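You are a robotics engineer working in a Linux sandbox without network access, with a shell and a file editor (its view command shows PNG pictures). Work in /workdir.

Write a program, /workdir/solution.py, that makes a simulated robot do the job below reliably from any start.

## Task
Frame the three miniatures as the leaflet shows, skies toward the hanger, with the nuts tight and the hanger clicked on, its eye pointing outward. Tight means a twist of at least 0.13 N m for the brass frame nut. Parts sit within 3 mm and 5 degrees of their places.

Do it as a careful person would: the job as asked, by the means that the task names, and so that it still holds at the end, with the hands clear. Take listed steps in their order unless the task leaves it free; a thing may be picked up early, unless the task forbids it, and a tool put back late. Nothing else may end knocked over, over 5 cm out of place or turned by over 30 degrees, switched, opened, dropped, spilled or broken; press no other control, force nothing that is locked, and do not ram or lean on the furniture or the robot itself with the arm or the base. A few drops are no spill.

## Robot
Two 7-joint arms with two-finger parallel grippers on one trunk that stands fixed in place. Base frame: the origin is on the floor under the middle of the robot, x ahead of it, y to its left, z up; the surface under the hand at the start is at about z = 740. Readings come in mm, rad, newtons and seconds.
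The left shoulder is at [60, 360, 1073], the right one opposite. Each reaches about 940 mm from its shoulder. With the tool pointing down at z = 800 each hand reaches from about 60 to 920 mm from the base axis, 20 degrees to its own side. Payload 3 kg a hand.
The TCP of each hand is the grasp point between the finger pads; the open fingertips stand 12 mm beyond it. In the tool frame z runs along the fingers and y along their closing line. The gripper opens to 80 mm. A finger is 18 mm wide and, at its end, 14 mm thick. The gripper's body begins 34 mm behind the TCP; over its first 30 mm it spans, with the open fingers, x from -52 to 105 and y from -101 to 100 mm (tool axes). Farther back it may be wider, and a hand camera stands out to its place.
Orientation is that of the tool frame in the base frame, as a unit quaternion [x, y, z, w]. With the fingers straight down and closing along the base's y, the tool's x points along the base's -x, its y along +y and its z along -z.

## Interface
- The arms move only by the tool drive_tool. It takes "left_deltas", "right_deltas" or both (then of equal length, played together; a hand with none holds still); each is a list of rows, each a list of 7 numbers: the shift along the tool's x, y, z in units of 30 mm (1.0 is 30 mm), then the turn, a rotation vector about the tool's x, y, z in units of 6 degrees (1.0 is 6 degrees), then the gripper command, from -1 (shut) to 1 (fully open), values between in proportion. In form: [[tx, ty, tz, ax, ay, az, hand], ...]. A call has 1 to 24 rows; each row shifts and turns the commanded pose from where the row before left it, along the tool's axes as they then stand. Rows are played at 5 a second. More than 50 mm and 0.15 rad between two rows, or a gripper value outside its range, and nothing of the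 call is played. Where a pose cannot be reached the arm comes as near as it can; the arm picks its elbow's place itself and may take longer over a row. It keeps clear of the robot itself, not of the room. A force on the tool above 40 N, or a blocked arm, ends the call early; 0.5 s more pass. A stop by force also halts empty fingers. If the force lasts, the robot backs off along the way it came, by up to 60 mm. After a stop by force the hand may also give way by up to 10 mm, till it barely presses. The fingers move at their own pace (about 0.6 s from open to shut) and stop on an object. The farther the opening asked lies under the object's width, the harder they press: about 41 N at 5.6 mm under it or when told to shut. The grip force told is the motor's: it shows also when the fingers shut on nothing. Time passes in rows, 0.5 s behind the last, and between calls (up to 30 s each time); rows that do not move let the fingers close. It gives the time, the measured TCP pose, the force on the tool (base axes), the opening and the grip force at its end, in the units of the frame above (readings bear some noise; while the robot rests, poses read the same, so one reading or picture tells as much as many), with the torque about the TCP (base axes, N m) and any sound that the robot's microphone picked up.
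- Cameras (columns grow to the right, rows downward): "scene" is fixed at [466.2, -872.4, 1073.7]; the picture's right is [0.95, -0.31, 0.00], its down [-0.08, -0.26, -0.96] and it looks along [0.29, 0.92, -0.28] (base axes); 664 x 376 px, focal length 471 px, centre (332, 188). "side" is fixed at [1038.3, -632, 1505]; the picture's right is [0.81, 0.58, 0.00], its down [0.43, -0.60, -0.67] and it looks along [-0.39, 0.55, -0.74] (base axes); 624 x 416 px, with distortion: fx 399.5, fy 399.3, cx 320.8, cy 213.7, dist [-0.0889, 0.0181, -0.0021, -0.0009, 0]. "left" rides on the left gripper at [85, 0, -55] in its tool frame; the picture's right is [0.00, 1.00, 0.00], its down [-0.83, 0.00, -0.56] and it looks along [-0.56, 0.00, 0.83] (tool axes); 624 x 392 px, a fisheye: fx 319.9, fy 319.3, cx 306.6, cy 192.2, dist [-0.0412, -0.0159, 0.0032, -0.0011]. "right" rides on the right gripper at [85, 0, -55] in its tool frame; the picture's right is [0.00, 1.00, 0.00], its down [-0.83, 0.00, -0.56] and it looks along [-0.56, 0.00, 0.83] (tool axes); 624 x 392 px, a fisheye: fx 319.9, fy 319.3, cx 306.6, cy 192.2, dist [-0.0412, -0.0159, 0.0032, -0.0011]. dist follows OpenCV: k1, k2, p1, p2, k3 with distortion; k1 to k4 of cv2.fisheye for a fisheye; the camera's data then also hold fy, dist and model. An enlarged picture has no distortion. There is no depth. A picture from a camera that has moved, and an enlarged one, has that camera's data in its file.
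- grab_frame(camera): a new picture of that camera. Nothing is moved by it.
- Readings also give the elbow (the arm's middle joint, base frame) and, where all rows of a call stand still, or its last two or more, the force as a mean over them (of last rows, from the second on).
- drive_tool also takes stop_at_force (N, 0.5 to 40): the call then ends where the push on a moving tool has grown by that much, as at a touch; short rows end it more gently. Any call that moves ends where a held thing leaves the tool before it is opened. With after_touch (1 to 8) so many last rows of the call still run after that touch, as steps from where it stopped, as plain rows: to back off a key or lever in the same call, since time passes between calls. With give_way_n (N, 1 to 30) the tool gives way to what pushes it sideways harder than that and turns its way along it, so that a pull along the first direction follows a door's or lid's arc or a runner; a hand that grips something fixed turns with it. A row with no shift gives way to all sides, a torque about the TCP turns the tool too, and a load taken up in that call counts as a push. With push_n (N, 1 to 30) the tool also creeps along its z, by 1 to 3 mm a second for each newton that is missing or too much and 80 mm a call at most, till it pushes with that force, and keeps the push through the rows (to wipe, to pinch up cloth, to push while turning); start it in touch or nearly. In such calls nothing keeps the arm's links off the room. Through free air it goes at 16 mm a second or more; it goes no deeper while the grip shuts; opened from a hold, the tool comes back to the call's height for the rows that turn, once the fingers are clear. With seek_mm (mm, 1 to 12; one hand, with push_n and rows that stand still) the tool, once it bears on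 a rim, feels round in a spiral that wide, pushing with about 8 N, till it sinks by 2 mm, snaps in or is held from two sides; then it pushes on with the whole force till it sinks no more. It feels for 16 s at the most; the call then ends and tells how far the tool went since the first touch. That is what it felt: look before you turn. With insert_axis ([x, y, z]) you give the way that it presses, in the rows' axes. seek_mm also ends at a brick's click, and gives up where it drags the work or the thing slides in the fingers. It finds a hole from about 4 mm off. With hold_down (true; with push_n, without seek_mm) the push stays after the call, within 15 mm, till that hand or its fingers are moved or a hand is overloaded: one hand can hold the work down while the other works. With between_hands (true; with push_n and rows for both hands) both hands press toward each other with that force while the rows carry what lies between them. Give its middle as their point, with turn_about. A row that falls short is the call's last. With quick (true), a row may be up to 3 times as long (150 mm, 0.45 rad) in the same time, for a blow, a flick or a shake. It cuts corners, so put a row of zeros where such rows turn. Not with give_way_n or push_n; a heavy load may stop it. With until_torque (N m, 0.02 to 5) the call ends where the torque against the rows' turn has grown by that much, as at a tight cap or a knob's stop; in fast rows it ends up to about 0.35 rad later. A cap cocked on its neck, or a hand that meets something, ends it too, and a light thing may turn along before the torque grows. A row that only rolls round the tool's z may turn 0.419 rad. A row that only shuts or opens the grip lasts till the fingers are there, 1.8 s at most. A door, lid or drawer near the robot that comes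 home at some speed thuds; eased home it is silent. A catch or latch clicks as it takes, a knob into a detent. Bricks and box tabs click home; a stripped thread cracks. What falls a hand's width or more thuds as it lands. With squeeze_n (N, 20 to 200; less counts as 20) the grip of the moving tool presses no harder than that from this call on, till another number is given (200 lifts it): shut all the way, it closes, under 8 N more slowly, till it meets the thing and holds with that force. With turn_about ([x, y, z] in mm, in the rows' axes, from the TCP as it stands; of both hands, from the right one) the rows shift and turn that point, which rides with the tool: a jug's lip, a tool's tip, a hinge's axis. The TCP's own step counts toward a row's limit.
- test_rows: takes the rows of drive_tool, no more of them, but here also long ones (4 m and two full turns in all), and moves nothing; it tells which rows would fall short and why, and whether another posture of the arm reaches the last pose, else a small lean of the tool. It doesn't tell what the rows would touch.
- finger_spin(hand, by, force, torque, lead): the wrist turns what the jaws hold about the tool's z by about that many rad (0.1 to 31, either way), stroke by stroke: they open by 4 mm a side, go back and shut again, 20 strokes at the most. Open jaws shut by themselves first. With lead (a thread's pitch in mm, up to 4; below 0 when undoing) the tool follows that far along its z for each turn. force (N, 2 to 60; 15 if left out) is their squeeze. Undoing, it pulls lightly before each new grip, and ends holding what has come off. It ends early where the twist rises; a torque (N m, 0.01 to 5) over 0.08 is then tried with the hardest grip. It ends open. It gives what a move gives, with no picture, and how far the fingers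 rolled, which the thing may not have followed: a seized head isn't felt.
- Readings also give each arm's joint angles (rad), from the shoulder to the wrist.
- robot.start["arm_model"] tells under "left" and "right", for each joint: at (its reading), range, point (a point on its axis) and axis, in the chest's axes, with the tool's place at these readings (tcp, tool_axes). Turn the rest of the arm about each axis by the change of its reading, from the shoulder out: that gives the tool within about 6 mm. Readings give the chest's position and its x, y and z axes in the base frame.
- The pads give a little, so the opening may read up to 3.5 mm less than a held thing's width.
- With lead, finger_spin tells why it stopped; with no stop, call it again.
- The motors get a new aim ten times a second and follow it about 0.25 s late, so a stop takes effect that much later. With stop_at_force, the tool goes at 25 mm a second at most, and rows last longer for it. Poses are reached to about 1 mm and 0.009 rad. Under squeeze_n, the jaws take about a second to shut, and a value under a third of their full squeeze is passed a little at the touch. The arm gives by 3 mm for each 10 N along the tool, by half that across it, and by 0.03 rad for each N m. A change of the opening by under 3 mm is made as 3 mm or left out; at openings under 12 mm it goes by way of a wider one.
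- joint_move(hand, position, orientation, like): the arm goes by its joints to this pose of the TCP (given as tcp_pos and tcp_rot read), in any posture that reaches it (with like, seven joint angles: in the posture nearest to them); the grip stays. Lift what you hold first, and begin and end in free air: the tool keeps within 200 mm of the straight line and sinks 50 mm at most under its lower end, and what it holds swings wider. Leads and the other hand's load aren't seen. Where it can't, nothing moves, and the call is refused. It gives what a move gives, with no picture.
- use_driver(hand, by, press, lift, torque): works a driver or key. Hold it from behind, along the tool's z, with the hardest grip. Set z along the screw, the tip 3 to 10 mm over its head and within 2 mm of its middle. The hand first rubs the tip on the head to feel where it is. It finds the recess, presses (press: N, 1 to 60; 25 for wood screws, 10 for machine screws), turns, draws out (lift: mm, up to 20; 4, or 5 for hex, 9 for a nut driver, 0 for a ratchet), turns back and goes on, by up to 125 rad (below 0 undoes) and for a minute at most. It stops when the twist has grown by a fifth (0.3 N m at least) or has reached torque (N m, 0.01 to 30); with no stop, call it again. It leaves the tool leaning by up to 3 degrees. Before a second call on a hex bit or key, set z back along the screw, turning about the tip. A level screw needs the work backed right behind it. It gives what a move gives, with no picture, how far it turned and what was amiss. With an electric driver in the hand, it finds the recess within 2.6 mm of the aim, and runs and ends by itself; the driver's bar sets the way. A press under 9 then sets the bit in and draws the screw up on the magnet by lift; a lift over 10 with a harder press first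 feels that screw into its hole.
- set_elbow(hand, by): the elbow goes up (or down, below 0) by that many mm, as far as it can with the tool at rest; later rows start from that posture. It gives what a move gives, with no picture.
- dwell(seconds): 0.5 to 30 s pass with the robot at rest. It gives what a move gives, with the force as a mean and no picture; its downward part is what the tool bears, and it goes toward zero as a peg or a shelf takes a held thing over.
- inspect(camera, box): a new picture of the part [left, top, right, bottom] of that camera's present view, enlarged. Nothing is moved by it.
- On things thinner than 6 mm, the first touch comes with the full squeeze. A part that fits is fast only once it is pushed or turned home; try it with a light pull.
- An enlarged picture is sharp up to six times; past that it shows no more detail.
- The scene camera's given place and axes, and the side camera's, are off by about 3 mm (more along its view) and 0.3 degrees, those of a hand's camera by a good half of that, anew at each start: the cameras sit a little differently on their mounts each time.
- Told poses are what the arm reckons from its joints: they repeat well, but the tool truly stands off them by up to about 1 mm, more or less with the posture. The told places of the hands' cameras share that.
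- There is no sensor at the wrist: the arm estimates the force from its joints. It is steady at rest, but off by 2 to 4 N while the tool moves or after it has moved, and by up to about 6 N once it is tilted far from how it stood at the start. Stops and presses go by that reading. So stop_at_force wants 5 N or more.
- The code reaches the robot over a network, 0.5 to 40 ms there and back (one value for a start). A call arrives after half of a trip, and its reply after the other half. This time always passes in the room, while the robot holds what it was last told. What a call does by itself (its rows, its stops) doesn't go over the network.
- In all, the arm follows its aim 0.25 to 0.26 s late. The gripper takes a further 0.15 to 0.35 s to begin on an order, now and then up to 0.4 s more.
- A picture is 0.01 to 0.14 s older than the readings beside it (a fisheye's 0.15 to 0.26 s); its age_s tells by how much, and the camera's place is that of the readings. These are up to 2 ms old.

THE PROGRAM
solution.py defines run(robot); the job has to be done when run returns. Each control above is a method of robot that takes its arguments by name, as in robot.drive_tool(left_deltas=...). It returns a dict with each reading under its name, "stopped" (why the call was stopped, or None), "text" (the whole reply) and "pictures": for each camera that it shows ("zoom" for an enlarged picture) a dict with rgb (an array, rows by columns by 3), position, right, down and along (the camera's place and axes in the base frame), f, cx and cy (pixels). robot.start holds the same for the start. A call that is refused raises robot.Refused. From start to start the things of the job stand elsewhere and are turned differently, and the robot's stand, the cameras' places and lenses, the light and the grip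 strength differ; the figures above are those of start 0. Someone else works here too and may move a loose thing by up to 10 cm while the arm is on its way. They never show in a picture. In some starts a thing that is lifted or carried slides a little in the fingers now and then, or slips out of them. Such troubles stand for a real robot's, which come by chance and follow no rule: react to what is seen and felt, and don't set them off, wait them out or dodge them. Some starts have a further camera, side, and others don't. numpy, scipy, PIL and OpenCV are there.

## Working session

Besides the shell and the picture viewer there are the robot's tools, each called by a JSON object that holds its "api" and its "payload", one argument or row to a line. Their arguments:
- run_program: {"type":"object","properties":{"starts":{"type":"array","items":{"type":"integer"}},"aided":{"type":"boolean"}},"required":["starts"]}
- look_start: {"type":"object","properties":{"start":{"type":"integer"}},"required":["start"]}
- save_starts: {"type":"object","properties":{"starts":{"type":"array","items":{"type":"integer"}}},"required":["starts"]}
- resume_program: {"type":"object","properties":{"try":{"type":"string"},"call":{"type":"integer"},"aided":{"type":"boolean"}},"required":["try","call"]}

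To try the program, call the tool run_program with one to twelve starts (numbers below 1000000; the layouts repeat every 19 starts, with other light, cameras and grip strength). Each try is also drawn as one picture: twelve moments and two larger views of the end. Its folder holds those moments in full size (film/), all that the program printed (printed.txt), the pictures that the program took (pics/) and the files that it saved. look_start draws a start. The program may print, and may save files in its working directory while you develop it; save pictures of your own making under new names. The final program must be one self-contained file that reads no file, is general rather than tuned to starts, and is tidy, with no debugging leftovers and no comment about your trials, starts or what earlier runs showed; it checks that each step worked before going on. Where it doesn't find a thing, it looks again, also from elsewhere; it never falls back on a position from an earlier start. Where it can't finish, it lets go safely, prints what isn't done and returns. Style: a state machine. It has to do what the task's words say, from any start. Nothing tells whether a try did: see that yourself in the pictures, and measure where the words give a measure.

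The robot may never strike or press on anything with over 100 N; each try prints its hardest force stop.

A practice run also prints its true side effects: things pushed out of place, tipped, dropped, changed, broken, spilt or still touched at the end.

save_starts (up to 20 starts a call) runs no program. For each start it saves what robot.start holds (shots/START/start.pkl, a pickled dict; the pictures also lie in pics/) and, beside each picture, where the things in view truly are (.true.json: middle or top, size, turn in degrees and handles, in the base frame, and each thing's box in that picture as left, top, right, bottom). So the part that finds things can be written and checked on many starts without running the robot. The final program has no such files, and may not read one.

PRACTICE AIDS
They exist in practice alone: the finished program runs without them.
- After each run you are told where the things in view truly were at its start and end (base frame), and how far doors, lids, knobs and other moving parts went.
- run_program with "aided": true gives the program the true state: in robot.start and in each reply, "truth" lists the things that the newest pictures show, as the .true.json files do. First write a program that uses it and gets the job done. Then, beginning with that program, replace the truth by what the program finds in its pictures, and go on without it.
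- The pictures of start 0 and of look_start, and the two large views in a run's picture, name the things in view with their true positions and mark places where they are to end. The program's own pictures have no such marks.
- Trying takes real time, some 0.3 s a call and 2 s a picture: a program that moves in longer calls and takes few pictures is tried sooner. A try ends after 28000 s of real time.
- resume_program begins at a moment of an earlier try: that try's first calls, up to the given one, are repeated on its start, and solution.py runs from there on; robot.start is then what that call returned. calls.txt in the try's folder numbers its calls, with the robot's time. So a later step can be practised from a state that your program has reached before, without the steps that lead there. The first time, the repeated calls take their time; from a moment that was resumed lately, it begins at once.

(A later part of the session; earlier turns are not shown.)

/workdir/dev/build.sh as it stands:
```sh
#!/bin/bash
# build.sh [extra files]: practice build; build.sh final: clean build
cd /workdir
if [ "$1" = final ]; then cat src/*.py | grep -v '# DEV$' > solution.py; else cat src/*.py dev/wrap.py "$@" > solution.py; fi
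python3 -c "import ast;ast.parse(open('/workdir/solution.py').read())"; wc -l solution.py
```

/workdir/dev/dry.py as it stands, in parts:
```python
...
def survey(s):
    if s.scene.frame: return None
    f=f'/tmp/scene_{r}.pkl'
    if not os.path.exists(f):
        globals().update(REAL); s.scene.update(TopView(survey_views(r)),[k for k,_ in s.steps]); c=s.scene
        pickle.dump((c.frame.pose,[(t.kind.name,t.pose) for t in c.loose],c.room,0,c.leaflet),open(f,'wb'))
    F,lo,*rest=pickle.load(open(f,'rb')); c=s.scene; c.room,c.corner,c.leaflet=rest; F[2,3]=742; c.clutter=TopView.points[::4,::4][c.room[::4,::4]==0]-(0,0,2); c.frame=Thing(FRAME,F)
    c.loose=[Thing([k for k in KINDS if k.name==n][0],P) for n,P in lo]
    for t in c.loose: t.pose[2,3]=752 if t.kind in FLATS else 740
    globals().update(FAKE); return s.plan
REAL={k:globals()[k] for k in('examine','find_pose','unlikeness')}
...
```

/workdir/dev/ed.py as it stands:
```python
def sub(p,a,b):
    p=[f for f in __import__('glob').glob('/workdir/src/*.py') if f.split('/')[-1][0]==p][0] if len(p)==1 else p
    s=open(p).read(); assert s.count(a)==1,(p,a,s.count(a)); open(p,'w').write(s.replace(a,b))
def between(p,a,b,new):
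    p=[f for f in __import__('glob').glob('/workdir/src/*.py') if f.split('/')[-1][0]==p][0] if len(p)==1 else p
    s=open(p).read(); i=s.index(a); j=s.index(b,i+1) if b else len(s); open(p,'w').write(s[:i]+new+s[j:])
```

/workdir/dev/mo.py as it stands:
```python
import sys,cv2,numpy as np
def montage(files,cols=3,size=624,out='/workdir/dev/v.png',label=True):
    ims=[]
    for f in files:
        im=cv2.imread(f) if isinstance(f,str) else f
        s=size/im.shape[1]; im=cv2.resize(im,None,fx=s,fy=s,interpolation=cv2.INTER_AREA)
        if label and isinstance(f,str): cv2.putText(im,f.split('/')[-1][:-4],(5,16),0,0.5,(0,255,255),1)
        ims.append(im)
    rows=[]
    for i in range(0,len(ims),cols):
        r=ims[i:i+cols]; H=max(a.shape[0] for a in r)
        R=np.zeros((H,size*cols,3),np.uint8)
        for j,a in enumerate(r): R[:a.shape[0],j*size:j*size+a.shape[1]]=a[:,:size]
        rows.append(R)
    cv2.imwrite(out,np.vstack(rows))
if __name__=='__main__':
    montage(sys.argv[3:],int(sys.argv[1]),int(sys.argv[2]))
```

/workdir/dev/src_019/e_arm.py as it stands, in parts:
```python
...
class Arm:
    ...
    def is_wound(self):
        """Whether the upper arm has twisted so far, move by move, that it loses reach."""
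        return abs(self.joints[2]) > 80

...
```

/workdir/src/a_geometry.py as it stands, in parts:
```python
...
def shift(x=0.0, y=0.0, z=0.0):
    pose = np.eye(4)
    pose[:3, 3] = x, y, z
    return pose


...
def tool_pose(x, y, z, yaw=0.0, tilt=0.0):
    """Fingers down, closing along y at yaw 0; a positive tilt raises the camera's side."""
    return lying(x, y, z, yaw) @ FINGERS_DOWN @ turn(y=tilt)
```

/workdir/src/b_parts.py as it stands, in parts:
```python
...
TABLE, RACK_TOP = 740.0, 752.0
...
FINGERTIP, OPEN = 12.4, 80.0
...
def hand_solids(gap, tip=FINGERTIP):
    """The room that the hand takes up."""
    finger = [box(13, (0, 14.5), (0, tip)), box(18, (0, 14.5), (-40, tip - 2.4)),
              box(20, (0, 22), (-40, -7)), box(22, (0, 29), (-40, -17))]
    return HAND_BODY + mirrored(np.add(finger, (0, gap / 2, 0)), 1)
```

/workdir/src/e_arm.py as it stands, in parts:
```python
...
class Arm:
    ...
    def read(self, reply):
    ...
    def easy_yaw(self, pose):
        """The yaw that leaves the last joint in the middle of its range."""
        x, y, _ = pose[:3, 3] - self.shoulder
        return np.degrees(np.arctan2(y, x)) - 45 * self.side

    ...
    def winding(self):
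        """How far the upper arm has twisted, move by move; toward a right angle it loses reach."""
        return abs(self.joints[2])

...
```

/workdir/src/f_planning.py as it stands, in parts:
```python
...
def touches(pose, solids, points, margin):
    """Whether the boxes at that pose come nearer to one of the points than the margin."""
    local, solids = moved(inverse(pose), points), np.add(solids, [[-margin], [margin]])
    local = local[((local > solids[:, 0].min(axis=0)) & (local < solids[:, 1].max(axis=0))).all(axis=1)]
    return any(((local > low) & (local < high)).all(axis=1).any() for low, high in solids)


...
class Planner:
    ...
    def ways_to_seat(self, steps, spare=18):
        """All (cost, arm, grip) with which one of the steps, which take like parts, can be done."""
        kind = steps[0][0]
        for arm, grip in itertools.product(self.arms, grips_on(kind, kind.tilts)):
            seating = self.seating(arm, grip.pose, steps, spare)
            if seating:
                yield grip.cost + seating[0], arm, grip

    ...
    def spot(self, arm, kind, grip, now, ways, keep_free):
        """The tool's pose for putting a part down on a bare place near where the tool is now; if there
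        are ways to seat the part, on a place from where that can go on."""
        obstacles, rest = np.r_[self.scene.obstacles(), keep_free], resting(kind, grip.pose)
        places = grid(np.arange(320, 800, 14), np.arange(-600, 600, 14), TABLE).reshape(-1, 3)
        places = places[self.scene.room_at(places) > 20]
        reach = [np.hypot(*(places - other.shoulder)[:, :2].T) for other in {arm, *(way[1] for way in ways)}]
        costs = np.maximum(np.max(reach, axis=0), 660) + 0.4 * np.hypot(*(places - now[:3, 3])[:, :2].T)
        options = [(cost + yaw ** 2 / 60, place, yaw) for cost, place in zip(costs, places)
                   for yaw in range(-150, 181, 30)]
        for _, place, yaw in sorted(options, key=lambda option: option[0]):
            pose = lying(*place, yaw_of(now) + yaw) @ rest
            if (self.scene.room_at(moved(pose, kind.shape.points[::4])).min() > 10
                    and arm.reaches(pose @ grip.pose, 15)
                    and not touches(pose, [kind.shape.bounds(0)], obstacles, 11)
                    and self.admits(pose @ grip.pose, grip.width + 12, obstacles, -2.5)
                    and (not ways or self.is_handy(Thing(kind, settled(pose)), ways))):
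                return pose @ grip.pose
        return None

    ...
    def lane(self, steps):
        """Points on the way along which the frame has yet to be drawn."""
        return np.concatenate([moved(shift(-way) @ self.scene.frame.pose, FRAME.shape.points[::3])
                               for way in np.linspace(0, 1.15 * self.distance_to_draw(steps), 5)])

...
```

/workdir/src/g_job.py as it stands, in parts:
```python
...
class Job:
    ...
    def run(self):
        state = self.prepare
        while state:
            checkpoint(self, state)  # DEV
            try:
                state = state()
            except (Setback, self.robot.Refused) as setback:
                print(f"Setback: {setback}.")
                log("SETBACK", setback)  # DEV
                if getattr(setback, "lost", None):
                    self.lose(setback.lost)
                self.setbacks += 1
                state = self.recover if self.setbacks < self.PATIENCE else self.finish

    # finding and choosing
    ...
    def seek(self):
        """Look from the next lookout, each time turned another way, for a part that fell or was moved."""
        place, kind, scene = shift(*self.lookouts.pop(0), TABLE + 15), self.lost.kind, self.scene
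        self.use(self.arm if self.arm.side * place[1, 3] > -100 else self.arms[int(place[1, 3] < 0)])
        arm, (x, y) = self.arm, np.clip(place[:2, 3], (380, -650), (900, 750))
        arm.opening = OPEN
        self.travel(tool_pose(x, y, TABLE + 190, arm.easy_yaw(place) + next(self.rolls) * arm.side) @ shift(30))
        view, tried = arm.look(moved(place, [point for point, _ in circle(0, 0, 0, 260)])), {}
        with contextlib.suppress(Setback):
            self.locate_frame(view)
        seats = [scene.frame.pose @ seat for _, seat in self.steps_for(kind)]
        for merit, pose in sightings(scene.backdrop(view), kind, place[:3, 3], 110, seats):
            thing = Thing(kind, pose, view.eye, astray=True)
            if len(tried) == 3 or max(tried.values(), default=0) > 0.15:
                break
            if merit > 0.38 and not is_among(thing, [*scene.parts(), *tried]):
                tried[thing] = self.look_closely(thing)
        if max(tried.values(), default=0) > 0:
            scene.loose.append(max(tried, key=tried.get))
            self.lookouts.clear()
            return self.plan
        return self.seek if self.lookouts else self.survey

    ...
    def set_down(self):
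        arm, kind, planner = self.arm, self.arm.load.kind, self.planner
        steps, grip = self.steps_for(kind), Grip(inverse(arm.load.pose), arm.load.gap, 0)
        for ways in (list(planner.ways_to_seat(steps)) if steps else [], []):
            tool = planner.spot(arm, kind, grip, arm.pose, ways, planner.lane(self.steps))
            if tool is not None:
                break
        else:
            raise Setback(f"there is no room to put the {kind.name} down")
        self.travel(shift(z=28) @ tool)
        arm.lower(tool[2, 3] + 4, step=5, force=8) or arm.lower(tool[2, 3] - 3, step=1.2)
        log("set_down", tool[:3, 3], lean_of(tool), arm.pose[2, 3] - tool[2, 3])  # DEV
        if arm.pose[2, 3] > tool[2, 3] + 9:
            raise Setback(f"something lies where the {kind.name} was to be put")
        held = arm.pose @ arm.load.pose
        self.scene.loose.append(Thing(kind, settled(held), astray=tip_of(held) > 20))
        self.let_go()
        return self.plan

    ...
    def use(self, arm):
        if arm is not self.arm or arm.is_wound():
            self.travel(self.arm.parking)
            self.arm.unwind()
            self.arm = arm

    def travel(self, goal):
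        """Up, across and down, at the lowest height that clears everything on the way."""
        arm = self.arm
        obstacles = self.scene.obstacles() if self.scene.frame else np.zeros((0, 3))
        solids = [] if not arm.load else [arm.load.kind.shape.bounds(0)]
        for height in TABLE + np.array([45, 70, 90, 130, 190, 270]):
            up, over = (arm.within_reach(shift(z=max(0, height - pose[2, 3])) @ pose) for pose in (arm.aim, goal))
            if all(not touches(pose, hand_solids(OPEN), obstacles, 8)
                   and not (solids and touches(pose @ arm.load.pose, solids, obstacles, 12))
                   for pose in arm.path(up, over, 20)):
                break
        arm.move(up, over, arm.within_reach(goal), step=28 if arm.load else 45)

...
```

View /workdir/dev/v.png

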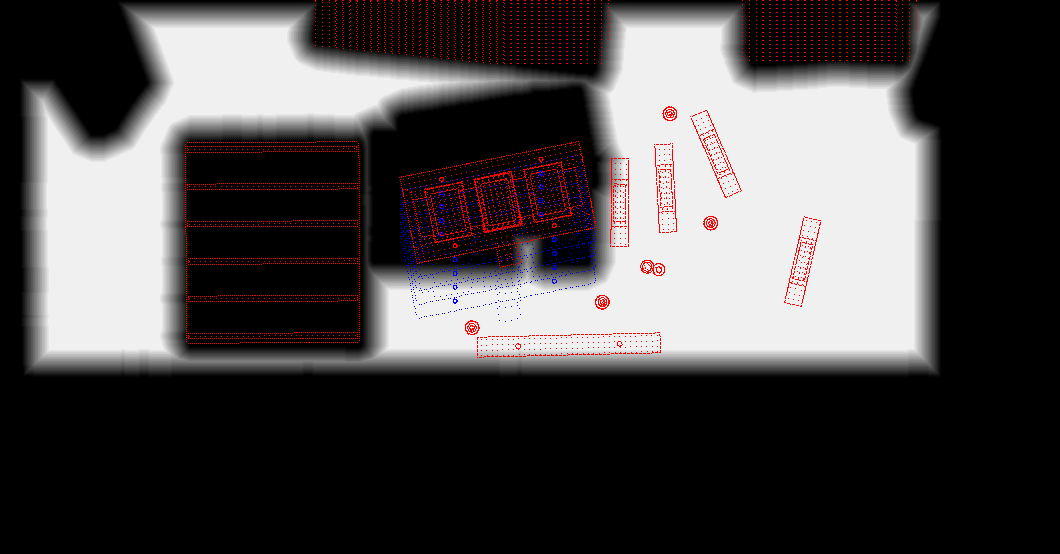

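```bash
cd /workdir && python3 - <<'E'
exec(open('dev/ed.py').read())
sub('g','arm.is_wound():','arm.winding() > 70:')
sub('g','''                state = self.recover if self.setbacks < self.PATIENCE else self.finish
''','''                state = self.survey if state == self.recover else self.recover
                state = state if self.setbacks < self.PATIENCE else self.finish
''')
sub('g','''        self.travel(tool_pose(x, y, TABLE + 190, arm.easy_yaw(place) + next(self.rolls) * arm.side) @ shift(30))
''','''        lookout = tool_pose(x, y, TABLE + 190, arm.easy_yaw(place) + next(self.rolls) * arm.side) @ shift(30)
        while touches(lookout, hand_solids(OPEN), scene.leaflet, 40):
            lookout = shift(-10) @ lookout
        self.travel(lookout)
''')
sub('g','[45, 70, 90, 130, 190, 270]','[45, 70, 90, 130, 190, 250, 310]')
sub('f','np.arange(-600, 600, 14)','np.arange(-650, 780, 14)')
sub('g','''        for ways in (list(planner.ways_to_seat(steps)) if steps else [], []):
            tool = planner.spot(arm, kind, grip, arm.pose, ways, planner.lane(self.steps))
''','''        ways, lane = list(planner.ways_to_seat(steps)) if steps else [], planner.lane(self.steps)
        for wishes in ((ways, lane), ([], lane), ([], lane[:0])):
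            tool = planner.spot(arm, kind, grip, arm.pose, *wishes)
''')
E
grep -n "is_wound" src/*.py dev/*.py; sed -i 's/FAKE=dict(examine=.*/FAKE=dict(examine=lambda b,t:(1,t.pose),find_pose=lambda v,sh,P,*a:Fit(P,1,np.zeros((0,4))),unlikeness=lambda *a:0,merit_of=lambda *a:1)/; s/^REAL=.*/REAL={k:globals()[k] for k in("examine","find_pose","unlikeness","merit_of")}/; s/    globals().update(FAKE); return s.plan/    c.rack=Thing(RACK,shift(*np.median([t.middle for t in c.loose if t.kind in FLATS],axis=0)[:2],740)); globals().update(FAKE); return s.plan/' dev/dry.py; export OMP_NUM_THREADS=1; python3 -c "
exec(open('dev/x.py').read()); print(R6)"; (timeout 550 python3 dev/dry.py 'R6[:5]' > /tmp/d1.txt 2>&1 &  timeout 550 python3 dev/dry.py 'R6[5:]' > /tmp/d2.txt 2>&1; wait); cat /tmp/d1.txt /tmp/d2.txt | cut -c1-420
```

```text
['006_start0', '006_start1', '006_start2', '006_start4', '006_start7', '006_start8', '006_start11', '006_start12', '006_start15', '006_start17']
The miniatures are framed, the nuts are tight and the hanger is on.
006_start0 326 2342 40s L:pin L:blu/t8 L:fra/d15 L:ora >(614,-187) R:ora L:spa L:spa/t4 R:rai >(683,-482) L:fra/d90 L:spa L:pan L:pan L:pan R:bar R:bar R:bar R:bar/t24/long >(596,-216) R:bar R:rai R:rai R:nut R:nut R:nut R:nut/t16 >(541,-90) L:nut R:han
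The miniatures are framed, the nuts are tight and the hanger is on.
006_start1 264 1955 9s L:pin L:blu L:ora L:spa L:spa L:spa L:pan L:pan L:pan L:bar L:bar R:bar R:bar L:rai L:rai L:nut R:nut L:nut L:nut R:han
The miniatures are framed, the nuts are tight and the hanger is on.
006_start2 368 2658 23s L:fra/d50 L:nut >(586,176) L:fra/d30 L:pin/t4 L:blu L:ora L:spa L:spa L:spa/t4 L:pan L:pan L:pan/t4 R:bar/t8 R:bar >(600,-160) L:bar R:bar/t8 >(668,-76) L:bar R:bar >(669,-76) L:bar L:rai L:fra/d67 L:rai L:nut R:nut R:nut >(558,-75) L:nut R:nut/t40 >(592,-21) L:nut R:han
The miniatures are framed, the nuts are tight and the hanger is on.
006_start4 272 1964 10s L:pin L:blu L:ora L:spa L:spa L:spa L:pan L:pan L:pan L:bar L:bar R:bar R:bar R:rai L:rai R:nut L:nut R:nut R:nut >(502,-131) L:nut L:han
The miniatures are framed, the nuts are tight and the hanger is on.
006_start7 315 2235 11s L:pin L:blu L:ora/t12 L:spa L:spa L:spa/t12 L:pan L:pan L:pan/t12 R:bar R:bar/t8 L:fra/d20 R:bar/t16 R:bar/t24 >(581,-129) L:bar L:rai L:fra/d60 L:rai/M R:nut R:nut R:nut R:nut >(544,-89) L:nut R:han >(557,-61) L:han
The miniatures are framed, the nuts are tight and the hanger is on.
006_start8 299 2160 12s L:pin L:blu L:ora L:spa L:spa L:spa L:pan L:pan L:pan L:bar L:bar R:bar R:bar/t8 L:rai L:rai R:nut L:nut R:nut >(544,-89) L:nut R:nut >(558,-75) L:nut R:han/t30 >(609,-8) L:han
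The miniatures are framed, the nuts are tight and the hanger is on.
006_start11 294 2117 15s L:pin L:blu L:ora L:spa L:spa L:spa L:pan L:pan L:pan R:bar/t8 R:bar R:bar/t16 L:fra/d27 L:bar/t36/long >(495,-132) L:bar L:rai L:rai R:nut L:nut L:nut R:nut R:han >(516,-117) L:han
The miniatures are framed, the nuts are tight and the hanger is on.
006_start12 297 2189 13s L:pin L:blu L:ora L:spa L:spa L:spa L:pan L:pan L:pan R:bar L:bar/t8 R:bar/t16 L:bar/t16/long >(485,217) L:bar L:rai L:rai L:nut L:nut L:nut R:nut >(502,-131) L:nut R:han >(502,-132) L:han
The miniatures are framed, the nuts are tight and the hanger is on.
006_start15 269 1890 9s L:pin L:blu L:ora L:spa L:spa L:spa L:pan L:pan L:pan R:bar R:bar R:bar R:bar L:rai L:rai L:nut R:nut R:nut L:nut L:fra/d17 L:han
The miniatures are framed, the nuts are tight and the hanger is on.
006_start17 286 2071 9s L:pin L:blu L:ora/t4 L:spa L:spa L:spa/t4 L:pan L:pan L:pan/t4 R:bar R:bar R:bar/t8 L:fra/d67 R:bar R:rai L:rai R:nut R:nut R:nut L:nut R:han >(529,-104) L:han
```

```bash
cd /workdir && dev/build.sh && rm -rf dev/src_020 && cp -r src dev/src_020
```

```text
2023 solution.py
```

{"api": "run_program", "payload": {
  "starts": [22,25,27,28,29,30,31,32,33,35,36,40],
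  "aided": false
}}

```text
start 22: the program ran to its end; ended at 1783 s after 556 calls; force stops 0; side effects: none; picture: runs/020_start22/film.png
truly, at the start (base frame, mm): frame back middle [740.0, 150.0, 763.0], turned -90.0 degrees; pink dawn miniature middle [665.0, 460.0, 754.0], turned -90.0 degrees; cream spacer middle [551.0, 556.0, 754.0], turned -93.0 degrees; clear pane middle [777.0, 548.0, 753.0], turned -90.0 degrees; blue noon miniature middle [667.0, 367.0, 754.0], turned -92.0 degrees; cream spacer middle [555.0, 451.0, 754.0], turned -94.0 degrees; clear pane middle [777.0, 462.0, 753.0], turned -86.0 degrees; orange dusk miniature middle [665.0, 548.0, 754.0], turned -90.0 degrees; cream spacer middle [553.0, 372.0, 754.0], turned -90.0 degrees; clear pane middle [779.0, 365.0, 753.0], turned -93.0 degrees; short frame bar middle [621.0, -95.0, 748.0], turned 22.0 degrees; short frame bar middle [718.0, -173.0, 748.0], turned -154.0 degrees; short frame bar middle [636.0, -309.0, 748.0], turned 12.0 degrees; short frame bar middle [850.0, -159.0, 748.0], turned -67.0 degrees; long frame rail middle [537.0, 136.0, 745.0], turned -89.0 degrees; long frame rail middle [590.0, 145.0, 745.0], turned -90.0 degrees
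truly, at the end (base frame, mm): frame back middle [734.0, 147.0, 763.0], turned -90.0 degrees; pink dawn miniature middle [720.0, 223.0, 754.0], turned -90.0 degrees; cream spacer middle [720.0, 71.0, 759.0], turned -90.0 degrees; clear pane middle [720.0, 72.0, 762.0], turned -90.0 degrees; blue noon miniature middle [720.0, 147.0, 754.0], turned -90.0 degrees; cream spacer middle [720.0, 147.0, 759.0], turned -90.0 degrees; clear pane middle [720.0, 147.0, 762.0], turned -90.0 degrees; orange dusk miniature middle [720.0, 72.0, 754.0], turned -90.0 degrees; cream spacer middle [720.0, 224.0, 759.0], turned -90.0 degrees; clear pane middle [720.0, 223.0, 762.0], turned -90.0 degrees; short frame bar middle [720.0, 261.0, 764.0], turned 90.0 degrees; short frame bar middle [719.0, 33.0, 764.0], turned 90.0 degrees; short frame bar middle [720.0, 185.0, 764.0], turned 90.0 degrees; short frame bar middle [720.0, 110.0, 764.0], turned -90.0 degrees; long frame rail middle [770.0, 148.0, 769.0], turned -90.0 degrees; long frame rail middle [668.0, 148.0, 769.0], turned -90.0 degrees
The miniatures are framed, the nuts are tight and the hanger is on.

start 25: the program ran to its end; ended at 1748 s after 621 calls; force stops 0; side effects: none; picture: runs/020_start25/film.png
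truly, at the start (base frame, mm): frame back middle [740.0, 150.0, 763.0], turned -90.0 degrees; pink dawn miniature middle [667.0, 476.0, 754.0], turned -89.0 degrees; cream spacer middle [554.0, 546.0, 754.0], turned -93.0 degrees; clear pane middle [780.0, 551.0, 753.0], turned -92.0 degrees; blue noon miniature middle [665.0, 372.0, 754.0], turned -90.0 degrees; cream spacer middle [553.0, 460.0, 754.0], turned -90.0 degrees; clear pane middle [783.0, 468.0, 753.0], turned -90.0 degrees; orange dusk miniature middle [669.0, 560.0, 754.0], turned -91.0 degrees; cream spacer middle [553.0, 360.0, 754.0], turned -94.0 degrees; clear pane middle [775.0, 377.0, 753.0], turned -89.0 degrees; short frame bar middle [759.0, -206.0, 748.0], turned 4.0 degrees; short frame bar middle [868.0, -34.0, 748.0], turned -86.0 degrees; short frame bar middle [658.0, -114.0, 748.0], turned 86.0 degrees; short frame bar middle [604.0, -293.0, 748.0], turned -60.0 degrees; long frame rail middle [505.0, 115.0, 745.0], turned -86.0 degrees; long frame rail middle [572.0, 157.0, 745.0], turned -93.0 degrees
truly, at the end (base frame, mm): frame back middle [735.0, 150.0, 763.0], turned -90.0 degrees; pink dawn miniature middle [720.0, 225.0, 754.0], turned -90.0 degrees; cream spacer middle [720.0, 73.0, 759.0], turned -90.0 degrees; clear pane middle [720.0, 74.0, 762.0], turned -90.0 degrees; blue noon miniature middle [720.0, 149.0, 754.0], turned -90.0 degrees; cream spacer middle [719.0, 150.0, 759.0], turned -90.0 degrees; clear pane middle [719.0, 150.0, 762.0], turned -90.0 degrees; orange dusk miniature middle [720.0, 73.0, 754.0], turned -90.0 degrees; cream spacer middle [720.0, 225.0, 759.0], turned -90.0 degrees; clear pane middle [719.0, 225.0, 762.0], turned -90.0 degrees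; short frame bar middle [719.0, 35.0, 764.0], turned -90.0 degrees; short frame bar middle [719.0, 187.0, 764.0], turned -90.0 degrees; short frame bar middle [720.0, 263.0, 764.0], turned 90.0 degrees; short frame bar middle [719.0, 111.0, 764.0], turned -90.0 degrees; long frame rail middle [770.0, 149.0, 769.0], turned -90.0 degrees; long frame rail middle [669.0, 150.0, 769.0], turned -90.0 degrees
The miniatures are framed, the nuts are tight and the hanger is on.

start 27: the program ran to its end; ended at 1694 s after 610 calls; force stops 0; side effects: none; picture: runs/020_start27/film.png
truly, at the start (base frame, mm): frame back middle [672.0, 203.0, 763.0], turned -89.0 degrees; pink dawn miniature middle [616.0, 500.0, 754.0], turned -88.0 degrees; cream spacer middle [506.0, 584.0, 754.0], turned -87.0 degrees; clear pane middle [727.0, 598.0, 753.0], turned -90.0 degrees; blue noon miniature middle [617.0, 408.0, 754.0], turned -91.0 degrees; cream spacer middle [503.0, 510.0, 754.0], turned -90.0 degrees; clear pane middle [725.0, 514.0, 753.0], turned -90.0 degrees; orange dusk miniature middle [615.0, 598.0, 754.0], turned -90.0 degrees; cream spacer middle [503.0, 422.0, 754.0], turned -90.0 degrees; clear pane middle [727.0, 437.0, 753.0], turned -89.0 degrees; short frame bar middle [727.0, -29.0, 748.0], turned -82.0 degrees; short frame bar middle [740.0, 31.0, 750.0], turned 96.0 degrees; short frame bar middle [482.0, -25.0, 748.0], turned -45.0 degrees; short frame bar middle [687.0, -142.0, 748.0], turned -87.0 degrees; long frame rail middle [448.0, 218.0, 745.0], turned -87.0 degrees; long frame rail middle [522.0, 187.0, 745.0], turned -93.0 degrees
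truly, at the end (base frame, mm): frame back middle [663.0, 203.0, 763.0], turned -89.0 degrees; pink dawn miniature middle [647.0, 278.0, 754.0], turned -89.0 degrees; cream spacer middle [651.0, 126.0, 759.0], turned -88.0 degrees; clear pane middle [650.0, 126.0, 762.0], turned -89.0 degrees; blue noon miniature middle [648.0, 202.0, 754.0], turned -89.0 degrees; cream spacer middle [649.0, 202.0, 759.0], turned -89.0 degrees; clear pane middle [649.0, 202.0, 762.0], turned -89.0 degrees; orange dusk miniature middle [650.0, 126.0, 754.0], turned -89.0 degrees; cream spacer middle [647.0, 278.0, 759.0], turned -89.0 degrees; clear pane middle [646.0, 278.0, 762.0], turned -89.0 degrees; short frame bar middle [652.0, 89.0, 764.0], turned -89.0 degrees; short frame bar middle [647.0, 240.0, 764.0], turned 91.0 degrees; short frame bar middle [645.0, 316.0, 764.0], turned 91.0 degrees; short frame bar middle [649.0, 165.0, 764.0], turned -88.0 degrees; long frame rail middle [700.0, 203.0, 769.0], turned -89.0 degrees; long frame rail middle [597.0, 201.0, 769.0], turned -89.0 degrees
The miniatures are framed, the nuts are tight and the hanger is on.

start 28: the program ran to its end; ended at 2254 s after 740 calls; force stops 0; side effects: none; picture: runs/020_start28/film.png
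truly, at the start (base frame, mm): frame back middle [789.0, 80.0, 763.0], turned -96.0 degrees; pink dawn miniature middle [661.0, 355.0, 754.0], turned -90.0 degrees; cream spacer middle [553.0, 448.0, 754.0], turned -90.0 degrees; clear pane middle [776.0, 463.0, 753.0], turned -90.0 degrees; blue noon miniature middle [664.0, 279.0, 754.0], turned -86.0 degrees; cream spacer middle [557.0, 360.0, 754.0], turned -88.0 degrees; clear pane middle [775.0, 374.0, 753.0], turned -89.0 degrees; orange dusk miniature middle [668.0, 457.0, 754.0], turned -89.0 degrees; cream spacer middle [553.0, 272.0, 754.0], turned -90.0 degrees; clear pane middle [777.0, 272.0, 753.0], turned -90.0 degrees; short frame bar middle [837.0, -127.0, 748.0], turned 111.0 degrees; short frame bar middle [718.0, -170.0, 748.0], turned 6.0 degrees; short frame bar middle [702.0, -318.0, 748.0], turned -84.0 degrees; short frame bar middle [706.0, -446.0, 748.0], turned -60.0 degrees; long frame rail middle [511.0, 37.0, 745.0], turned -87.0 degrees; long frame rail middle [580.0, 71.0, 745.0], turned -84.0 degrees
truly, at the end (base frame, mm): frame back middle [703.0, 82.0, 763.0], turned -94.0 degrees; pink dawn miniature middle [693.0, 158.0, 754.0], turned -93.0 degrees; cream spacer middle [683.0, 6.0, 759.0], turned -93.0 degrees; clear pane middle [683.0, 7.0, 762.0], turned -94.0 degrees; blue noon miniature middle [688.0, 82.0, 754.0], turned -94.0 degrees; cream spacer middle [688.0, 82.0, 759.0], turned -94.0 degrees; clear pane middle [688.0, 83.0, 762.0], turned -93.0 degrees; orange dusk miniature middle [683.0, 6.0, 754.0], turned -94.0 degrees; cream spacer middle [692.0, 158.0, 759.0], turned -93.0 degrees; clear pane middle [692.0, 158.0, 762.0], turned -94.0 degrees; short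 frame bar middle [685.0, 45.0, 764.0], turned 86.0 degrees; short frame bar middle [680.0, -31.0, 764.0], turned -94.0 degrees; short frame bar middle [690.0, 121.0, 764.0], turned -94.0 degrees; short frame bar middle [695.0, 196.0, 764.0], turned 86.0 degrees; long frame rail middle [739.0, 79.0, 769.0], turned -94.0 degrees; long frame rail middle [637.0, 86.0, 769.0], turned -94.0 degrees
Setback: the pane slipped out of the fingers.
Setback: the fingers landed on something beside the pane.
Setback: the pane is not where it was seen.
Setback: the pane is not where it was seen.
Setback: the fingers did not close on the bar.
The miniatures are framed, the nuts are tight and the hanger is on.

start 29: the program ran to its end; ended at 1810 s after 593 calls; force stops 0; side effects: none; picture: runs/020_start29/film.png
truly, at the start (base frame, mm): frame back middle [754.0, 68.0, 763.0], turned 102.0 degrees; pink dawn miniature middle [661.0, 357.0, 754.0], turned -88.0 degrees; cream spacer middle [557.0, 437.0, 754.0], turned -88.0 degrees; clear pane middle [776.0, 436.0, 753.0], turned -93.0 degrees; blue noon miniature middle [665.0, 276.0, 754.0], turned -84.0 degrees; cream spacer middle [553.0, 360.0, 754.0], turned -90.0 degrees; clear pane middle [777.0, 349.0, 753.0], turned -96.0 degrees; orange dusk miniature middle [665.0, 437.0, 754.0], turned -97.0 degrees; cream spacer middle [553.0, 272.0, 754.0], turned -90.0 degrees; clear pane middle [777.0, 272.0, 753.0], turned -90.0 degrees; short frame bar middle [788.0, -167.0, 748.0], turned 73.0 degrees; short frame bar middle [738.0, -234.0, 748.0], turned -87.0 degrees; short frame bar middle [759.0, -282.0, 748.0], turned -90.0 degrees; short frame bar middle [762.0, -395.0, 748.0],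 turned -147.0 degrees; long frame rail middle [528.0, 55.0, 745.0], turned -90.0 degrees; long frame rail middle [593.0, 54.0, 745.0], turned -91.0 degrees
truly, at the end (base frame, mm): frame back middle [662.0, 68.0, 763.0], turned 103.0 degrees; pink dawn miniature middle [693.0, -3.0, 754.0], turned 103.0 degrees; cream spacer middle [694.0, -3.0, 759.0], turned 103.0 degrees; clear pane middle [694.0, -3.0, 762.0], turned -77.0 degrees; blue noon miniature middle [677.0, 71.0, 754.0], turned 103.0 degrees; cream spacer middle [677.0, 72.0, 759.0], turned -77.0 degrees; clear pane middle [677.0, 71.0, 762.0], turned 103.0 degrees; orange dusk miniature middle [660.0, 145.0, 754.0], turned 103.0 degrees; cream spacer middle [660.0, 146.0, 759.0], turned -77.0 degrees; clear pane middle [660.0, 145.0, 762.0], turned -77.0 degrees; short frame bar middle [702.0, -40.0, 764.0], turned 103.0 degrees; short frame bar middle [685.0, 34.0, 764.0], turned -77.0 degrees; short frame bar middle [668.0, 108.0, 764.0], turned -77.0 degrees; short frame bar middle [651.0, 182.0, 764.0], turned -77.0 degrees; long frame rail middle [726.0, 82.0, 769.0], turned -77.0 degrees; long frame rail middle [628.0, 59.0, 769.0], turned -77.0 degrees
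Setback: the pane slipped out of the fingers.
The miniatures are framed, the nuts are tight and the hanger is on.

start 30: the program ran to its end; ended at 1793 s after 644 calls; force stops 0; side effects: none; picture: runs/020_start30/film.png
truly, at the start (base frame, mm): frame back middle [740.0, 100.0, 763.0], turned -90.0 degrees; pink dawn miniature middle [667.0, 414.0, 754.0], turned -92.0 degrees; cream spacer middle [557.0, 506.0, 754.0], turned -92.0 degrees; clear pane middle [777.0, 498.0, 753.0], turned -90.0 degrees; blue noon miniature middle [663.0, 340.0, 754.0], turned -87.0 degrees; cream spacer middle [553.0, 421.0, 754.0], turned -89.0 degrees; clear pane middle [779.0, 416.0, 753.0], turned -87.0 degrees; orange dusk miniature middle [665.0, 498.0, 754.0], turned -90.0 degrees; cream spacer middle [553.0, 322.0, 754.0], turned -90.0 degrees; clear pane middle [777.0, 322.0, 753.0], turned -90.0 degrees; short frame bar middle [896.0, 106.0, 748.0], turned -179.0 degrees; short frame bar middle [833.0, -126.0, 748.0], turned -25.0 degrees; short frame bar middle [838.0, -277.0, 748.0], turned 113.0 degrees; short frame bar middle [622.0, -315.0, 748.0], turned -70.0 degrees; long frame rail middle [523.0, 95.0, 745.0], turned 87.0 degrees; long frame rail middle [583.0, 100.0, 745.0], turned -92.0 degrees
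truly, at the end (base frame, mm): frame back middle [711.0, 101.0, 763.0], turned -88.0 degrees; pink dawn miniature middle [693.0, 176.0, 754.0], turned -88.0 degrees; cream spacer middle [699.0, 25.0, 759.0], turned -88.0 degrees; clear pane middle [699.0, 25.0, 762.0], turned -88.0 degrees; blue noon miniature middle [696.0, 100.0, 754.0], turned -88.0 degrees; cream spacer middle [696.0, 100.0, 759.0], turned -88.0 degrees; clear pane middle [695.0, 100.0, 762.0], turned -88.0 degrees; orange dusk miniature middle [699.0, 25.0, 754.0], turned -88.0 degrees; cream spacer middle [692.0, 176.0, 759.0], turned -88.0 degrees; clear pane middle [692.0, 176.0, 762.0], turned -88.0 degrees; short frame bar middle [691.0, 215.0, 764.0], turned -87.0 degrees; short frame bar middle [700.0, -13.0, 764.0], turned -88.0 degrees; short frame bar middle [694.0, 139.0, 764.0], turned 92.0 degrees; short frame bar middle [697.0, 62.0, 764.0], turned -88.0 degrees; long frame rail middle [747.0, 103.0, 769.0], turned 93.0 degrees; long frame rail middle [645.0, 99.0, 769.0], turned -87.0 degrees
The miniatures are framed, the nuts are tight and the hanger is on.

start 31: the program ran to its end; ended at 4402 s after 1165 calls; force stops 1, the hardest at 40 N; side effects: none; picture: runs/020_start31/film.png
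truly, at the start (base frame, mm): frame back middle [740.0, 150.0, 763.0], turned -90.0 degrees; pink dawn miniature middle [662.0, 462.0, 754.0], turned -87.0 degrees; cream spacer middle [553.0, 548.0, 754.0], turned -90.0 degrees; clear pane middle [775.0, 557.0, 753.0], turned -86.0 degrees; blue noon miniature middle [662.0, 381.0, 754.0], turned -90.0 degrees; cream spacer middle [555.0, 467.0, 754.0], turned -89.0 degrees; clear pane middle [777.0, 460.0, 753.0], turned -90.0 degrees; orange dusk miniature middle [665.0, 548.0, 754.0], turned -90.0 degrees; cream spacer middle [558.0, 366.0, 754.0], turned -91.0 degrees; clear pane middle [778.0, 371.0, 753.0], turned -93.0 degrees; short frame bar middle [729.0, -99.0, 748.0], turned -116.0 degrees; short frame bar middle [870.0, 161.0, 748.0], turned 0.0 degrees; short frame bar middle [664.0, -181.0, 748.0], turned -92.0 degrees; short frame bar middle [692.0, -300.0, 748.0], turned 10.0 degrees; long frame rail middle [530.0, 152.0, 745.0], turned -90.0 degrees; long frame rail middle [590.0, 145.0, 745.0], turned -90.0 degrees
truly, at the end (base frame, mm): frame back middle [733.0, 150.0, 763.0], turned -91.0 degrees; pink dawn miniature middle [719.0, 226.0, 754.0], turned -91.0 degrees; cream spacer middle [718.0, 74.0, 759.0], turned -91.0 degrees; clear pane middle [719.0, 150.0, 762.0], turned -91.0 degrees; blue noon miniature middle [718.0, 150.0, 754.0], turned -91.0 degrees; cream spacer middle [719.0, 150.0, 759.0], turned -91.0 degrees; clear pane middle [719.0, 226.0, 762.0], turned -91.0 degrees; orange dusk miniature middle [718.0, 74.0, 754.0], turned -91.0 degrees; cream spacer middle [719.0, 227.0, 759.0], turned -91.0 degrees; clear pane middle [717.0, 74.0, 762.0], turned -91.0 degrees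; short frame bar middle [717.0, 36.0, 764.0], turned 89.0 degrees; short frame bar middle [718.0, 188.0, 764.0], turned 89.0 degrees; short frame bar middle [719.0, 265.0, 764.0], turned -90.0 degrees; short frame bar middle [717.0, 112.0, 764.0], turned -91.0 degrees; long frame rail middle [768.0, 150.0, 769.0], turned -90.0 degrees; long frame rail middle [667.0, 151.0, 769.0], turned -91.0 degrees
Setback: the orange miniature slipped out of the fingers.
Setback: the spacer slipped out of the fingers.
Setback: the pane slipped out of the fingers.
Setback: the fingers did not close on the pane.
Setback: the pane slipped out of the fingers.
Setback: the fingers landed on something beside the pane.
Setback: the fingers did not close on the pane.
Setback: the right arm fell short of its goal (out of reach).
Setback: no hand can get at the pane.
Setback: no hand can get at the pane.
Setback: the fingers landed on something beside the pane.
Setback: the work makes no headway.
Setback: the nut slipped out of the fingers.
The miniatures are framed, the nuts are tight and the hanger is on.

start 32: the program ran to its end; ended at 1757 s after 589 calls; force stops 0; side effects: none; picture: runs/020_start32/film.png
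truly, at the start (base frame, mm): frame back middle [640.0, 200.0, 763.0], turned -90.0 degrees; pink dawn miniature middle [565.0, 510.0, 754.0], turned -90.0 degrees; cream spacer middle [453.0, 598.0, 754.0], turned -90.0 degrees; clear pane middle [677.0, 598.0, 753.0], turned -90.0 degrees; blue noon miniature middle [565.0, 422.0, 754.0], turned -90.0 degrees; cream spacer middle [455.0, 511.0, 754.0], turned -89.0 degrees; clear pane middle [677.0, 517.0, 753.0], turned -87.0 degrees; orange dusk miniature middle [565.0, 598.0, 754.0], turned -90.0 degrees; cream spacer middle [453.0, 422.0, 754.0], turned -90.0 degrees; clear pane middle [681.0, 443.0, 753.0], turned -91.0 degrees; short frame bar middle [479.0, -14.0, 748.0], turned 70.0 degrees; short frame bar middle [603.0, -77.0, 748.0], turned -90.0 degrees; short frame bar middle [619.0, -161.0, 748.0], turned -85.0 degrees; short frame bar middle [775.0, 38.0, 748.0], turned -12.0 degrees; long frame rail middle [413.0, 190.0, 745.0], turned -86.0 degrees; long frame rail middle [491.0, 220.0, 745.0], turned -93.0 degrees
truly, at the end (base frame, mm): frame back middle [627.0, 203.0, 763.0], turned -91.0 degrees; pink dawn miniature middle [615.0, 280.0, 754.0], turned -91.0 degrees; cream spacer middle [611.0, 127.0, 759.0], turned -91.0 degrees; clear pane middle [610.0, 128.0, 762.0], turned -91.0 degrees; blue noon miniature middle [612.0, 203.0, 754.0], turned -91.0 degrees; cream spacer middle [612.0, 204.0, 759.0], turned -91.0 degrees; clear pane middle [612.0, 203.0, 762.0], turned -92.0 degrees; orange dusk miniature middle [611.0, 128.0, 754.0], turned -91.0 degrees; cream spacer middle [614.0, 280.0, 759.0], turned -91.0 degrees; clear pane middle [614.0, 279.0, 762.0], turned -91.0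 degrees; short frame bar middle [615.0, 317.0, 764.0], turned 89.0 degrees; short frame bar middle [613.0, 241.0, 764.0], turned -91.0 degrees; short frame bar middle [610.0, 89.0, 764.0], turned -91.0 degrees; short frame bar middle [611.0, 165.0, 764.0], turned 89.0 degrees; long frame rail middle [664.0, 202.0, 769.0], turned -91.0 degrees; long frame rail middle [562.0, 204.0, 769.0], turned -91.0 degrees
The miniatures are framed, the nuts are tight and the hanger is on.

start 33: the program ran to its end; ended at 3338 s after 1052 calls; force stops 1, the hardest at 40 N; side effects: none; picture: runs/020_start33/film.png
truly, at the start (base frame, mm): frame back middle [740.0, 150.0, 763.0], turned -90.0 degrees; pink dawn miniature middle [670.0, 450.0, 754.0], turned -90.0 degrees; cream spacer middle [549.0, 549.0, 754.0], turned -88.0 degrees; clear pane middle [777.0, 548.0, 753.0], turned -90.0 degrees; blue noon miniature middle [670.0, 373.0, 754.0], turned -89.0 degrees; cream spacer middle [555.0, 457.0, 754.0], turned -93.0 degrees; clear pane middle [777.0, 460.0, 753.0], turned -90.0 degrees; orange dusk miniature middle [665.0, 548.0, 754.0], turned -90.0 degrees; cream spacer middle [553.0, 366.0, 754.0], turned -88.0 degrees; clear pane middle [777.0, 380.0, 753.0], turned -91.0 degrees; short frame bar middle [858.0, -58.0, 748.0], turned -70.0 degrees; short frame bar middle [777.0, -134.0, 748.0], turned -78.0 degrees; short frame bar middle [802.0, -230.0, 748.0], turned -46.0 degrees; short frame bar middle [765.0, -373.0, 748.0], turned 97.0 degrees; long frame rail middle [538.0, 114.0, 745.0], turned -91.0 degrees; long frame rail middle [593.0, 134.0, 745.0], turned -88.0 degrees
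truly, at the end (base frame, mm): frame back middle [741.0, 148.0, 763.0], turned -90.0 degrees; pink dawn miniature middle [726.0, 224.0, 754.0], turned -90.0 degrees; cream spacer middle [726.0, 71.0, 759.0], turned -90.0 degrees; clear pane middle [543.0, -189.0, 741.0], turned 90.0 degrees; blue noon miniature middle [726.0, 148.0, 754.0], turned -90.0 degrees; cream spacer middle [726.0, 147.0, 759.0], turned -90.0 degrees; clear pane middle [544.0, -189.0, 744.0], turned 90.0 degrees; orange dusk miniature middle [726.0, 71.0, 754.0], turned -90.0 degrees; cream spacer middle [726.0, 223.0, 759.0], turned -90.0 degrees; clear pane middle [726.0, 223.0, 762.0], turned -90.0 degrees; short frame bar middle [858.0, -58.0, 748.0], turned -70.0 degrees; short frame bar middle [777.0, -134.0, 748.0], turned -78.0 degrees; short frame bar middle [802.0, -230.0, 748.0], turned -46.0 degrees; short frame bar middle [765.0, -373.0, 748.0], turned 97.0 degrees; long frame rail middle [538.0, 114.0, 745.0], turned -91.0 degrees; long frame rail middle [593.0, 134.0, 745.0], turned -88.0 degrees
Setback: the spacer slipped out of the fingers.
Setback: the pane slipped out of the fingers.
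Setback: the pane slipped out of the fingers.
Setback: the pane slipped out of the fingers.
Setback: the fingers landed on something beside the pane.
Setback: the fingers landed on something beside the pane.
Setback: the work makes no headway.
Setback: the pane slipped out of the fingers.
Setback: the pane is not where it was seen.
Setback: the work makes no headway.
Setback: the pane is not where it was seen.
Setback: the fingers landed on something beside the pane.
Setback: the pane is not where it was seen.
Setback: the pane is not where it was seen.
Setback: the pane is not where it was seen.
Not done: pane, pane, pane, bar, bar, bar, bar, rail, rail, nut, nut, nut, nut, hanger

start 35: the program ran to its end; ended at 9082 s after 3385 calls; force stops 0; side effects: frame back on the floor; frame dawn on the floor; frame spacer0 on the floor; frame pane0 on the floor; frame noon on the floor; frame spacer1 on the floor; picture: runs/020_start35/film.png
truly, at the start (base frame, mm): frame back middle [608.0, 91.0, 763.0], turned -84.0 degrees; pink dawn miniature middle [515.0, 410.0, 754.0], turned -90.0 degrees; cream spacer middle [401.0, 504.0, 754.0], turned -86.0 degrees; clear pane middle [630.0, 494.0, 753.0], turned -89.0 degrees; blue noon miniature middle [516.0, 312.0, 754.0], turned -94.0 degrees; cream spacer middle [402.0, 424.0, 754.0], turned -96.0 degrees; clear pane middle [632.0, 411.0, 753.0], turned -90.0 degrees; orange dusk miniature middle [515.0, 498.0, 754.0], turned -90.0 degrees; cream spacer middle [403.0, 322.0, 754.0], turned -90.0 degrees; clear pane middle [627.0, 321.0, 753.0], turned -91.0 degrees; short frame bar middle [623.0, -177.0, 748.0], turned -140.0 degrees; short frame bar middle [363.0, -214.0, 748.0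], turned -13.0 degrees; short frame bar middle [437.0, -288.0, 748.0], turned 171.0 degrees; short frame bar middle [702.0, -279.0, 748.0], turned 102.0 degrees; long frame rail middle [391.0, 119.0, 745.0], turned -92.0 degrees; long frame rail middle [448.0, 96.0, 745.0], turned -90.0 degrees
truly, at the end (base frame, mm): frame back middle [163.0, 540.0, 21.0], turned 164.0 degrees; pink dawn miniature middle [241.0, 534.0, 12.0], turned 164.0 degrees; cream spacer middle [94.0, 575.0, 17.0], turned 164.0 degrees; clear pane middle [94.0, 575.0, 20.0], turned 165.0 degrees; blue noon miniature middle [167.0, 554.0, 12.0], turned 164.0 degrees; cream spacer middle [167.0, 554.0, 17.0], turned 164.0 degrees; clear pane middle [166.0, 554.0, 20.0], turned 165.0 degrees; orange dusk miniature middle [94.0, 574.0, 12.0], turned 164.0 degrees; cream spacer middle [240.0, 534.0, 17.0], turned 164.0 degrees; clear pane middle [240.0, 533.0, 20.0], turned 165.0 degrees; short frame bar middle [57.0, 585.0, 22.0], turned -16.0 degrees; short frame bar middle [276.0, 523.0, 22.0], turned -15.0 degrees; short frame bar middle [203.0, 544.0, 22.0], turned -16.0 degrees; short frame bar middle [130.0, 564.0, 22.0], turned -16.0 degrees; long frame rail middle [152.0, 505.0, 27.0], turned 164.0 degrees; long frame rail middle [180.0, 605.0, 27.0], turned 164.0 degrees
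Setback: the fingers landed on something beside the rail.
Setback: the nut did not come tight.
Setback: the work makes no headway.
Setback: the work makes no headway.
Setback: the work makes no headway.
Setback: the work makes no headway.
Setback: no hand can get at the nut.
Setback: the nut is not where it was seen.
Setback: no nut is to be seen.
Setback: the frame is not where it was seen.
Setback: the nut slipped out of the fingers.
Setback: no nut is to be seen.
Setback: no nut is to be seen.
Setback: no nut is to be seen.
Setback: the work makes no headway.
Setback: no nut is to be seen.
Setback: no nut is to be seen.
Setback: no nut is to be seen.
Setback: no nut is to be seen.
Setback: no nut is to be seen.
Not done: nut, hanger

start 36: the program ran to its end; ended at 1952 s after 616 calls; force stops 0; side effects: none; picture: runs/020_start36/film.png
truly, at the start (base frame, mm): frame back middle [751.0, 25.0, 763.0], turned -91.0 degrees; pink dawn miniature middle [614.0, 303.0, 754.0], turned -85.0 degrees; cream spacer middle [502.0, 393.0, 754.0], turned -90.0 degrees; clear pane middle [725.0, 399.0, 753.0], turned -89.0 degrees; blue noon miniature middle [618.0, 216.0, 754.0], turned -92.0 degrees; cream spacer middle [501.0, 308.0, 754.0], turned -87.0 degrees; clear pane middle [730.0, 300.0, 753.0], turned -93.0 degrees; orange dusk miniature middle [615.0, 398.0, 754.0], turned -90.0 degrees; cream spacer middle [503.0, 222.0, 754.0], turned -90.0 degrees; clear pane middle [726.0, 221.0, 753.0], turned -94.0 degrees; short frame bar middle [709.0, -345.0, 748.0], turned -151.0 degrees; short frame bar middle [573.0, -500.0, 748.0], turned 126.0 degrees; short frame bar middle [550.0, -289.0, 748.0], turned -114.0 degrees; short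 frame bar middle [795.0, -502.0, 748.0], turned -112.0 degrees; long frame rail middle [454.0, 0.0, 745.0], turned -91.0 degrees; long frame rail middle [514.0, 14.0, 745.0], turned -90.0 degrees
truly, at the end (base frame, mm): frame back middle [685.0, 25.0, 763.0], turned -89.0 degrees; pink dawn miniature middle [668.0, 100.0, 754.0], turned -89.0 degrees; cream spacer middle [672.0, -52.0, 759.0], turned -89.0 degrees; clear pane middle [672.0, -52.0, 762.0], turned -89.0 degrees; blue noon miniature middle [670.0, 24.0, 754.0], turned -89.0 degrees; cream spacer middle [670.0, 24.0, 759.0], turned -89.0 degrees; clear pane middle [670.0, 24.0, 762.0], turned -89.0 degrees; orange dusk miniature middle [672.0, -52.0, 754.0], turned -89.0 degrees; cream spacer middle [669.0, 100.0, 759.0], turned -89.0 degrees; clear pane middle [668.0, 100.0, 762.0], turned -89.0 degrees; short frame bar middle [671.0, -14.0, 764.0], turned 91.0 degrees; short frame bar middle [668.0, 138.0, 764.0], turned 91.0 degrees; short frame bar middle [673.0, -90.0, 764.0], turned -89.0 degrees; short frame bar middle [669.0, 62.0, 764.0], turned -89.0 degrees; long frame rail middle [722.0, 25.0, 769.0], turned -89.0 degrees; long frame rail middle [619.0, 24.0, 769.0], turned -89.0 degrees
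Setback: the pane is not where it was seen.
Setback: the pane slipped out of the fingers.
The miniatures are framed, the nuts are tight and the hanger is on.

start 40: the program ran to its end; ended at 7558 s after 2684 calls; force stops 0; side effects: frame back on the floor; frame dawn on the floor; frame spacer0 on the floor; frame pane0 on the floor; frame noon on the floor; frame spacer1 on the floor; picture: runs/020_start40/film.png
truly, at the start (base frame, mm): frame back middle [835.0, 120.0, 763.0], turned 99.0 degrees; pink dawn miniature middle [715.0, 460.0, 754.0], turned -90.0 degrees; cream spacer middle [602.0, 534.0, 754.0], turned -91.0 degrees; clear pane middle [824.0, 560.0, 753.0], turned -87.0 degrees; blue noon miniature middle [715.0, 372.0, 754.0], turned -90.0 degrees; cream spacer middle [603.0, 460.0, 754.0], turned -90.0 degrees; clear pane middle [825.0, 480.0, 753.0], turned -86.0 degrees; orange dusk miniature middle [715.0, 548.0, 754.0], turned -90.0 degrees; cream spacer middle [601.0, 374.0, 754.0], turned -90.0 degrees; clear pane middle [826.0, 361.0, 753.0], turned -94.0 degrees; short frame bar middle [775.0, -61.0, 748.0], turned -90.0 degrees; short frame bar middle [797.0, -130.0, 748.0], turned -87.0 degrees; short frame bar middle [686.0, -336.0, 748.0], turned 77.0 degrees; short frame bar middle [848.0, -206.0, 748.0], turned -67.0 degrees; long frame rail middle [562.0, 15.0, 745.0], turned 91.0 degrees; long frame rail middle [636.0, 144.0, 745.0], turned -92.0 degrees
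truly, at the end (base frame, mm): frame back middle [310.0, 173.0, 21.0], turned -85.0 degrees; pink dawn miniature middle [288.0, 248.0, 12.0], turned -85.0 degrees; cream spacer middle [288.0, 248.0, 17.0], turned 95.0 degrees; clear pane middle [287.0, 248.0, 20.0], turned 95.0 degrees; blue noon miniature middle [295.0, 172.0, 12.0], turned -85.0 degrees; cream spacer middle [295.0, 173.0, 17.0], turned 95.0 degrees; clear pane middle [294.0, 171.0, 20.0], turned 95.0 degrees; orange dusk miniature middle [302.0, 97.0, 12.0], turned -85.0 degrees; cream spacer middle [302.0, 96.0, 17.0], turned 96.0 degrees; clear pane middle [301.0, 96.0, 20.0], turned 95.0 degrees; short frame bar middle [284.0, 286.0, 22.0], turned 96.0 degrees; short frame bar middle [292.0, 210.0, 22.0], turned 96.0 degrees; short frame bar middle [306.0, 59.0, 22.0], turned -85.0 degrees; short frame bar middle [298.0, 135.0, 22.0], turned -84.0 degrees; long frame rail middle [244.0, 167.0, 27.0], turned -85.0 degrees; long frame rail middle [345.0, 177.0, 27.0], turned 96.0 degrees
Setback: the nut did not come tight.
Setback: the work makes no headway.
Setback: the work makes no headway.
Setback: no hand can get at the nut.
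Setback: the work makes no headway.
Setback: the work makes no headway.
Setback: the nut slipped out of the fingers.
Setback: the frame is not where it was seen.
Setback: the nut slipped out of the fingers.
Setback: the frame is not where it was seen.
Setback: the nut is not where it was seen.
Setback: no nut is to be seen.
Setback: no nut is to be seen.
Setback: no nut is to be seen.
Setback: the work makes no headway.
Setback: no nut is to be seen.
Setback: no nut is to be seen.
Not done: nut, nut, hanger
```

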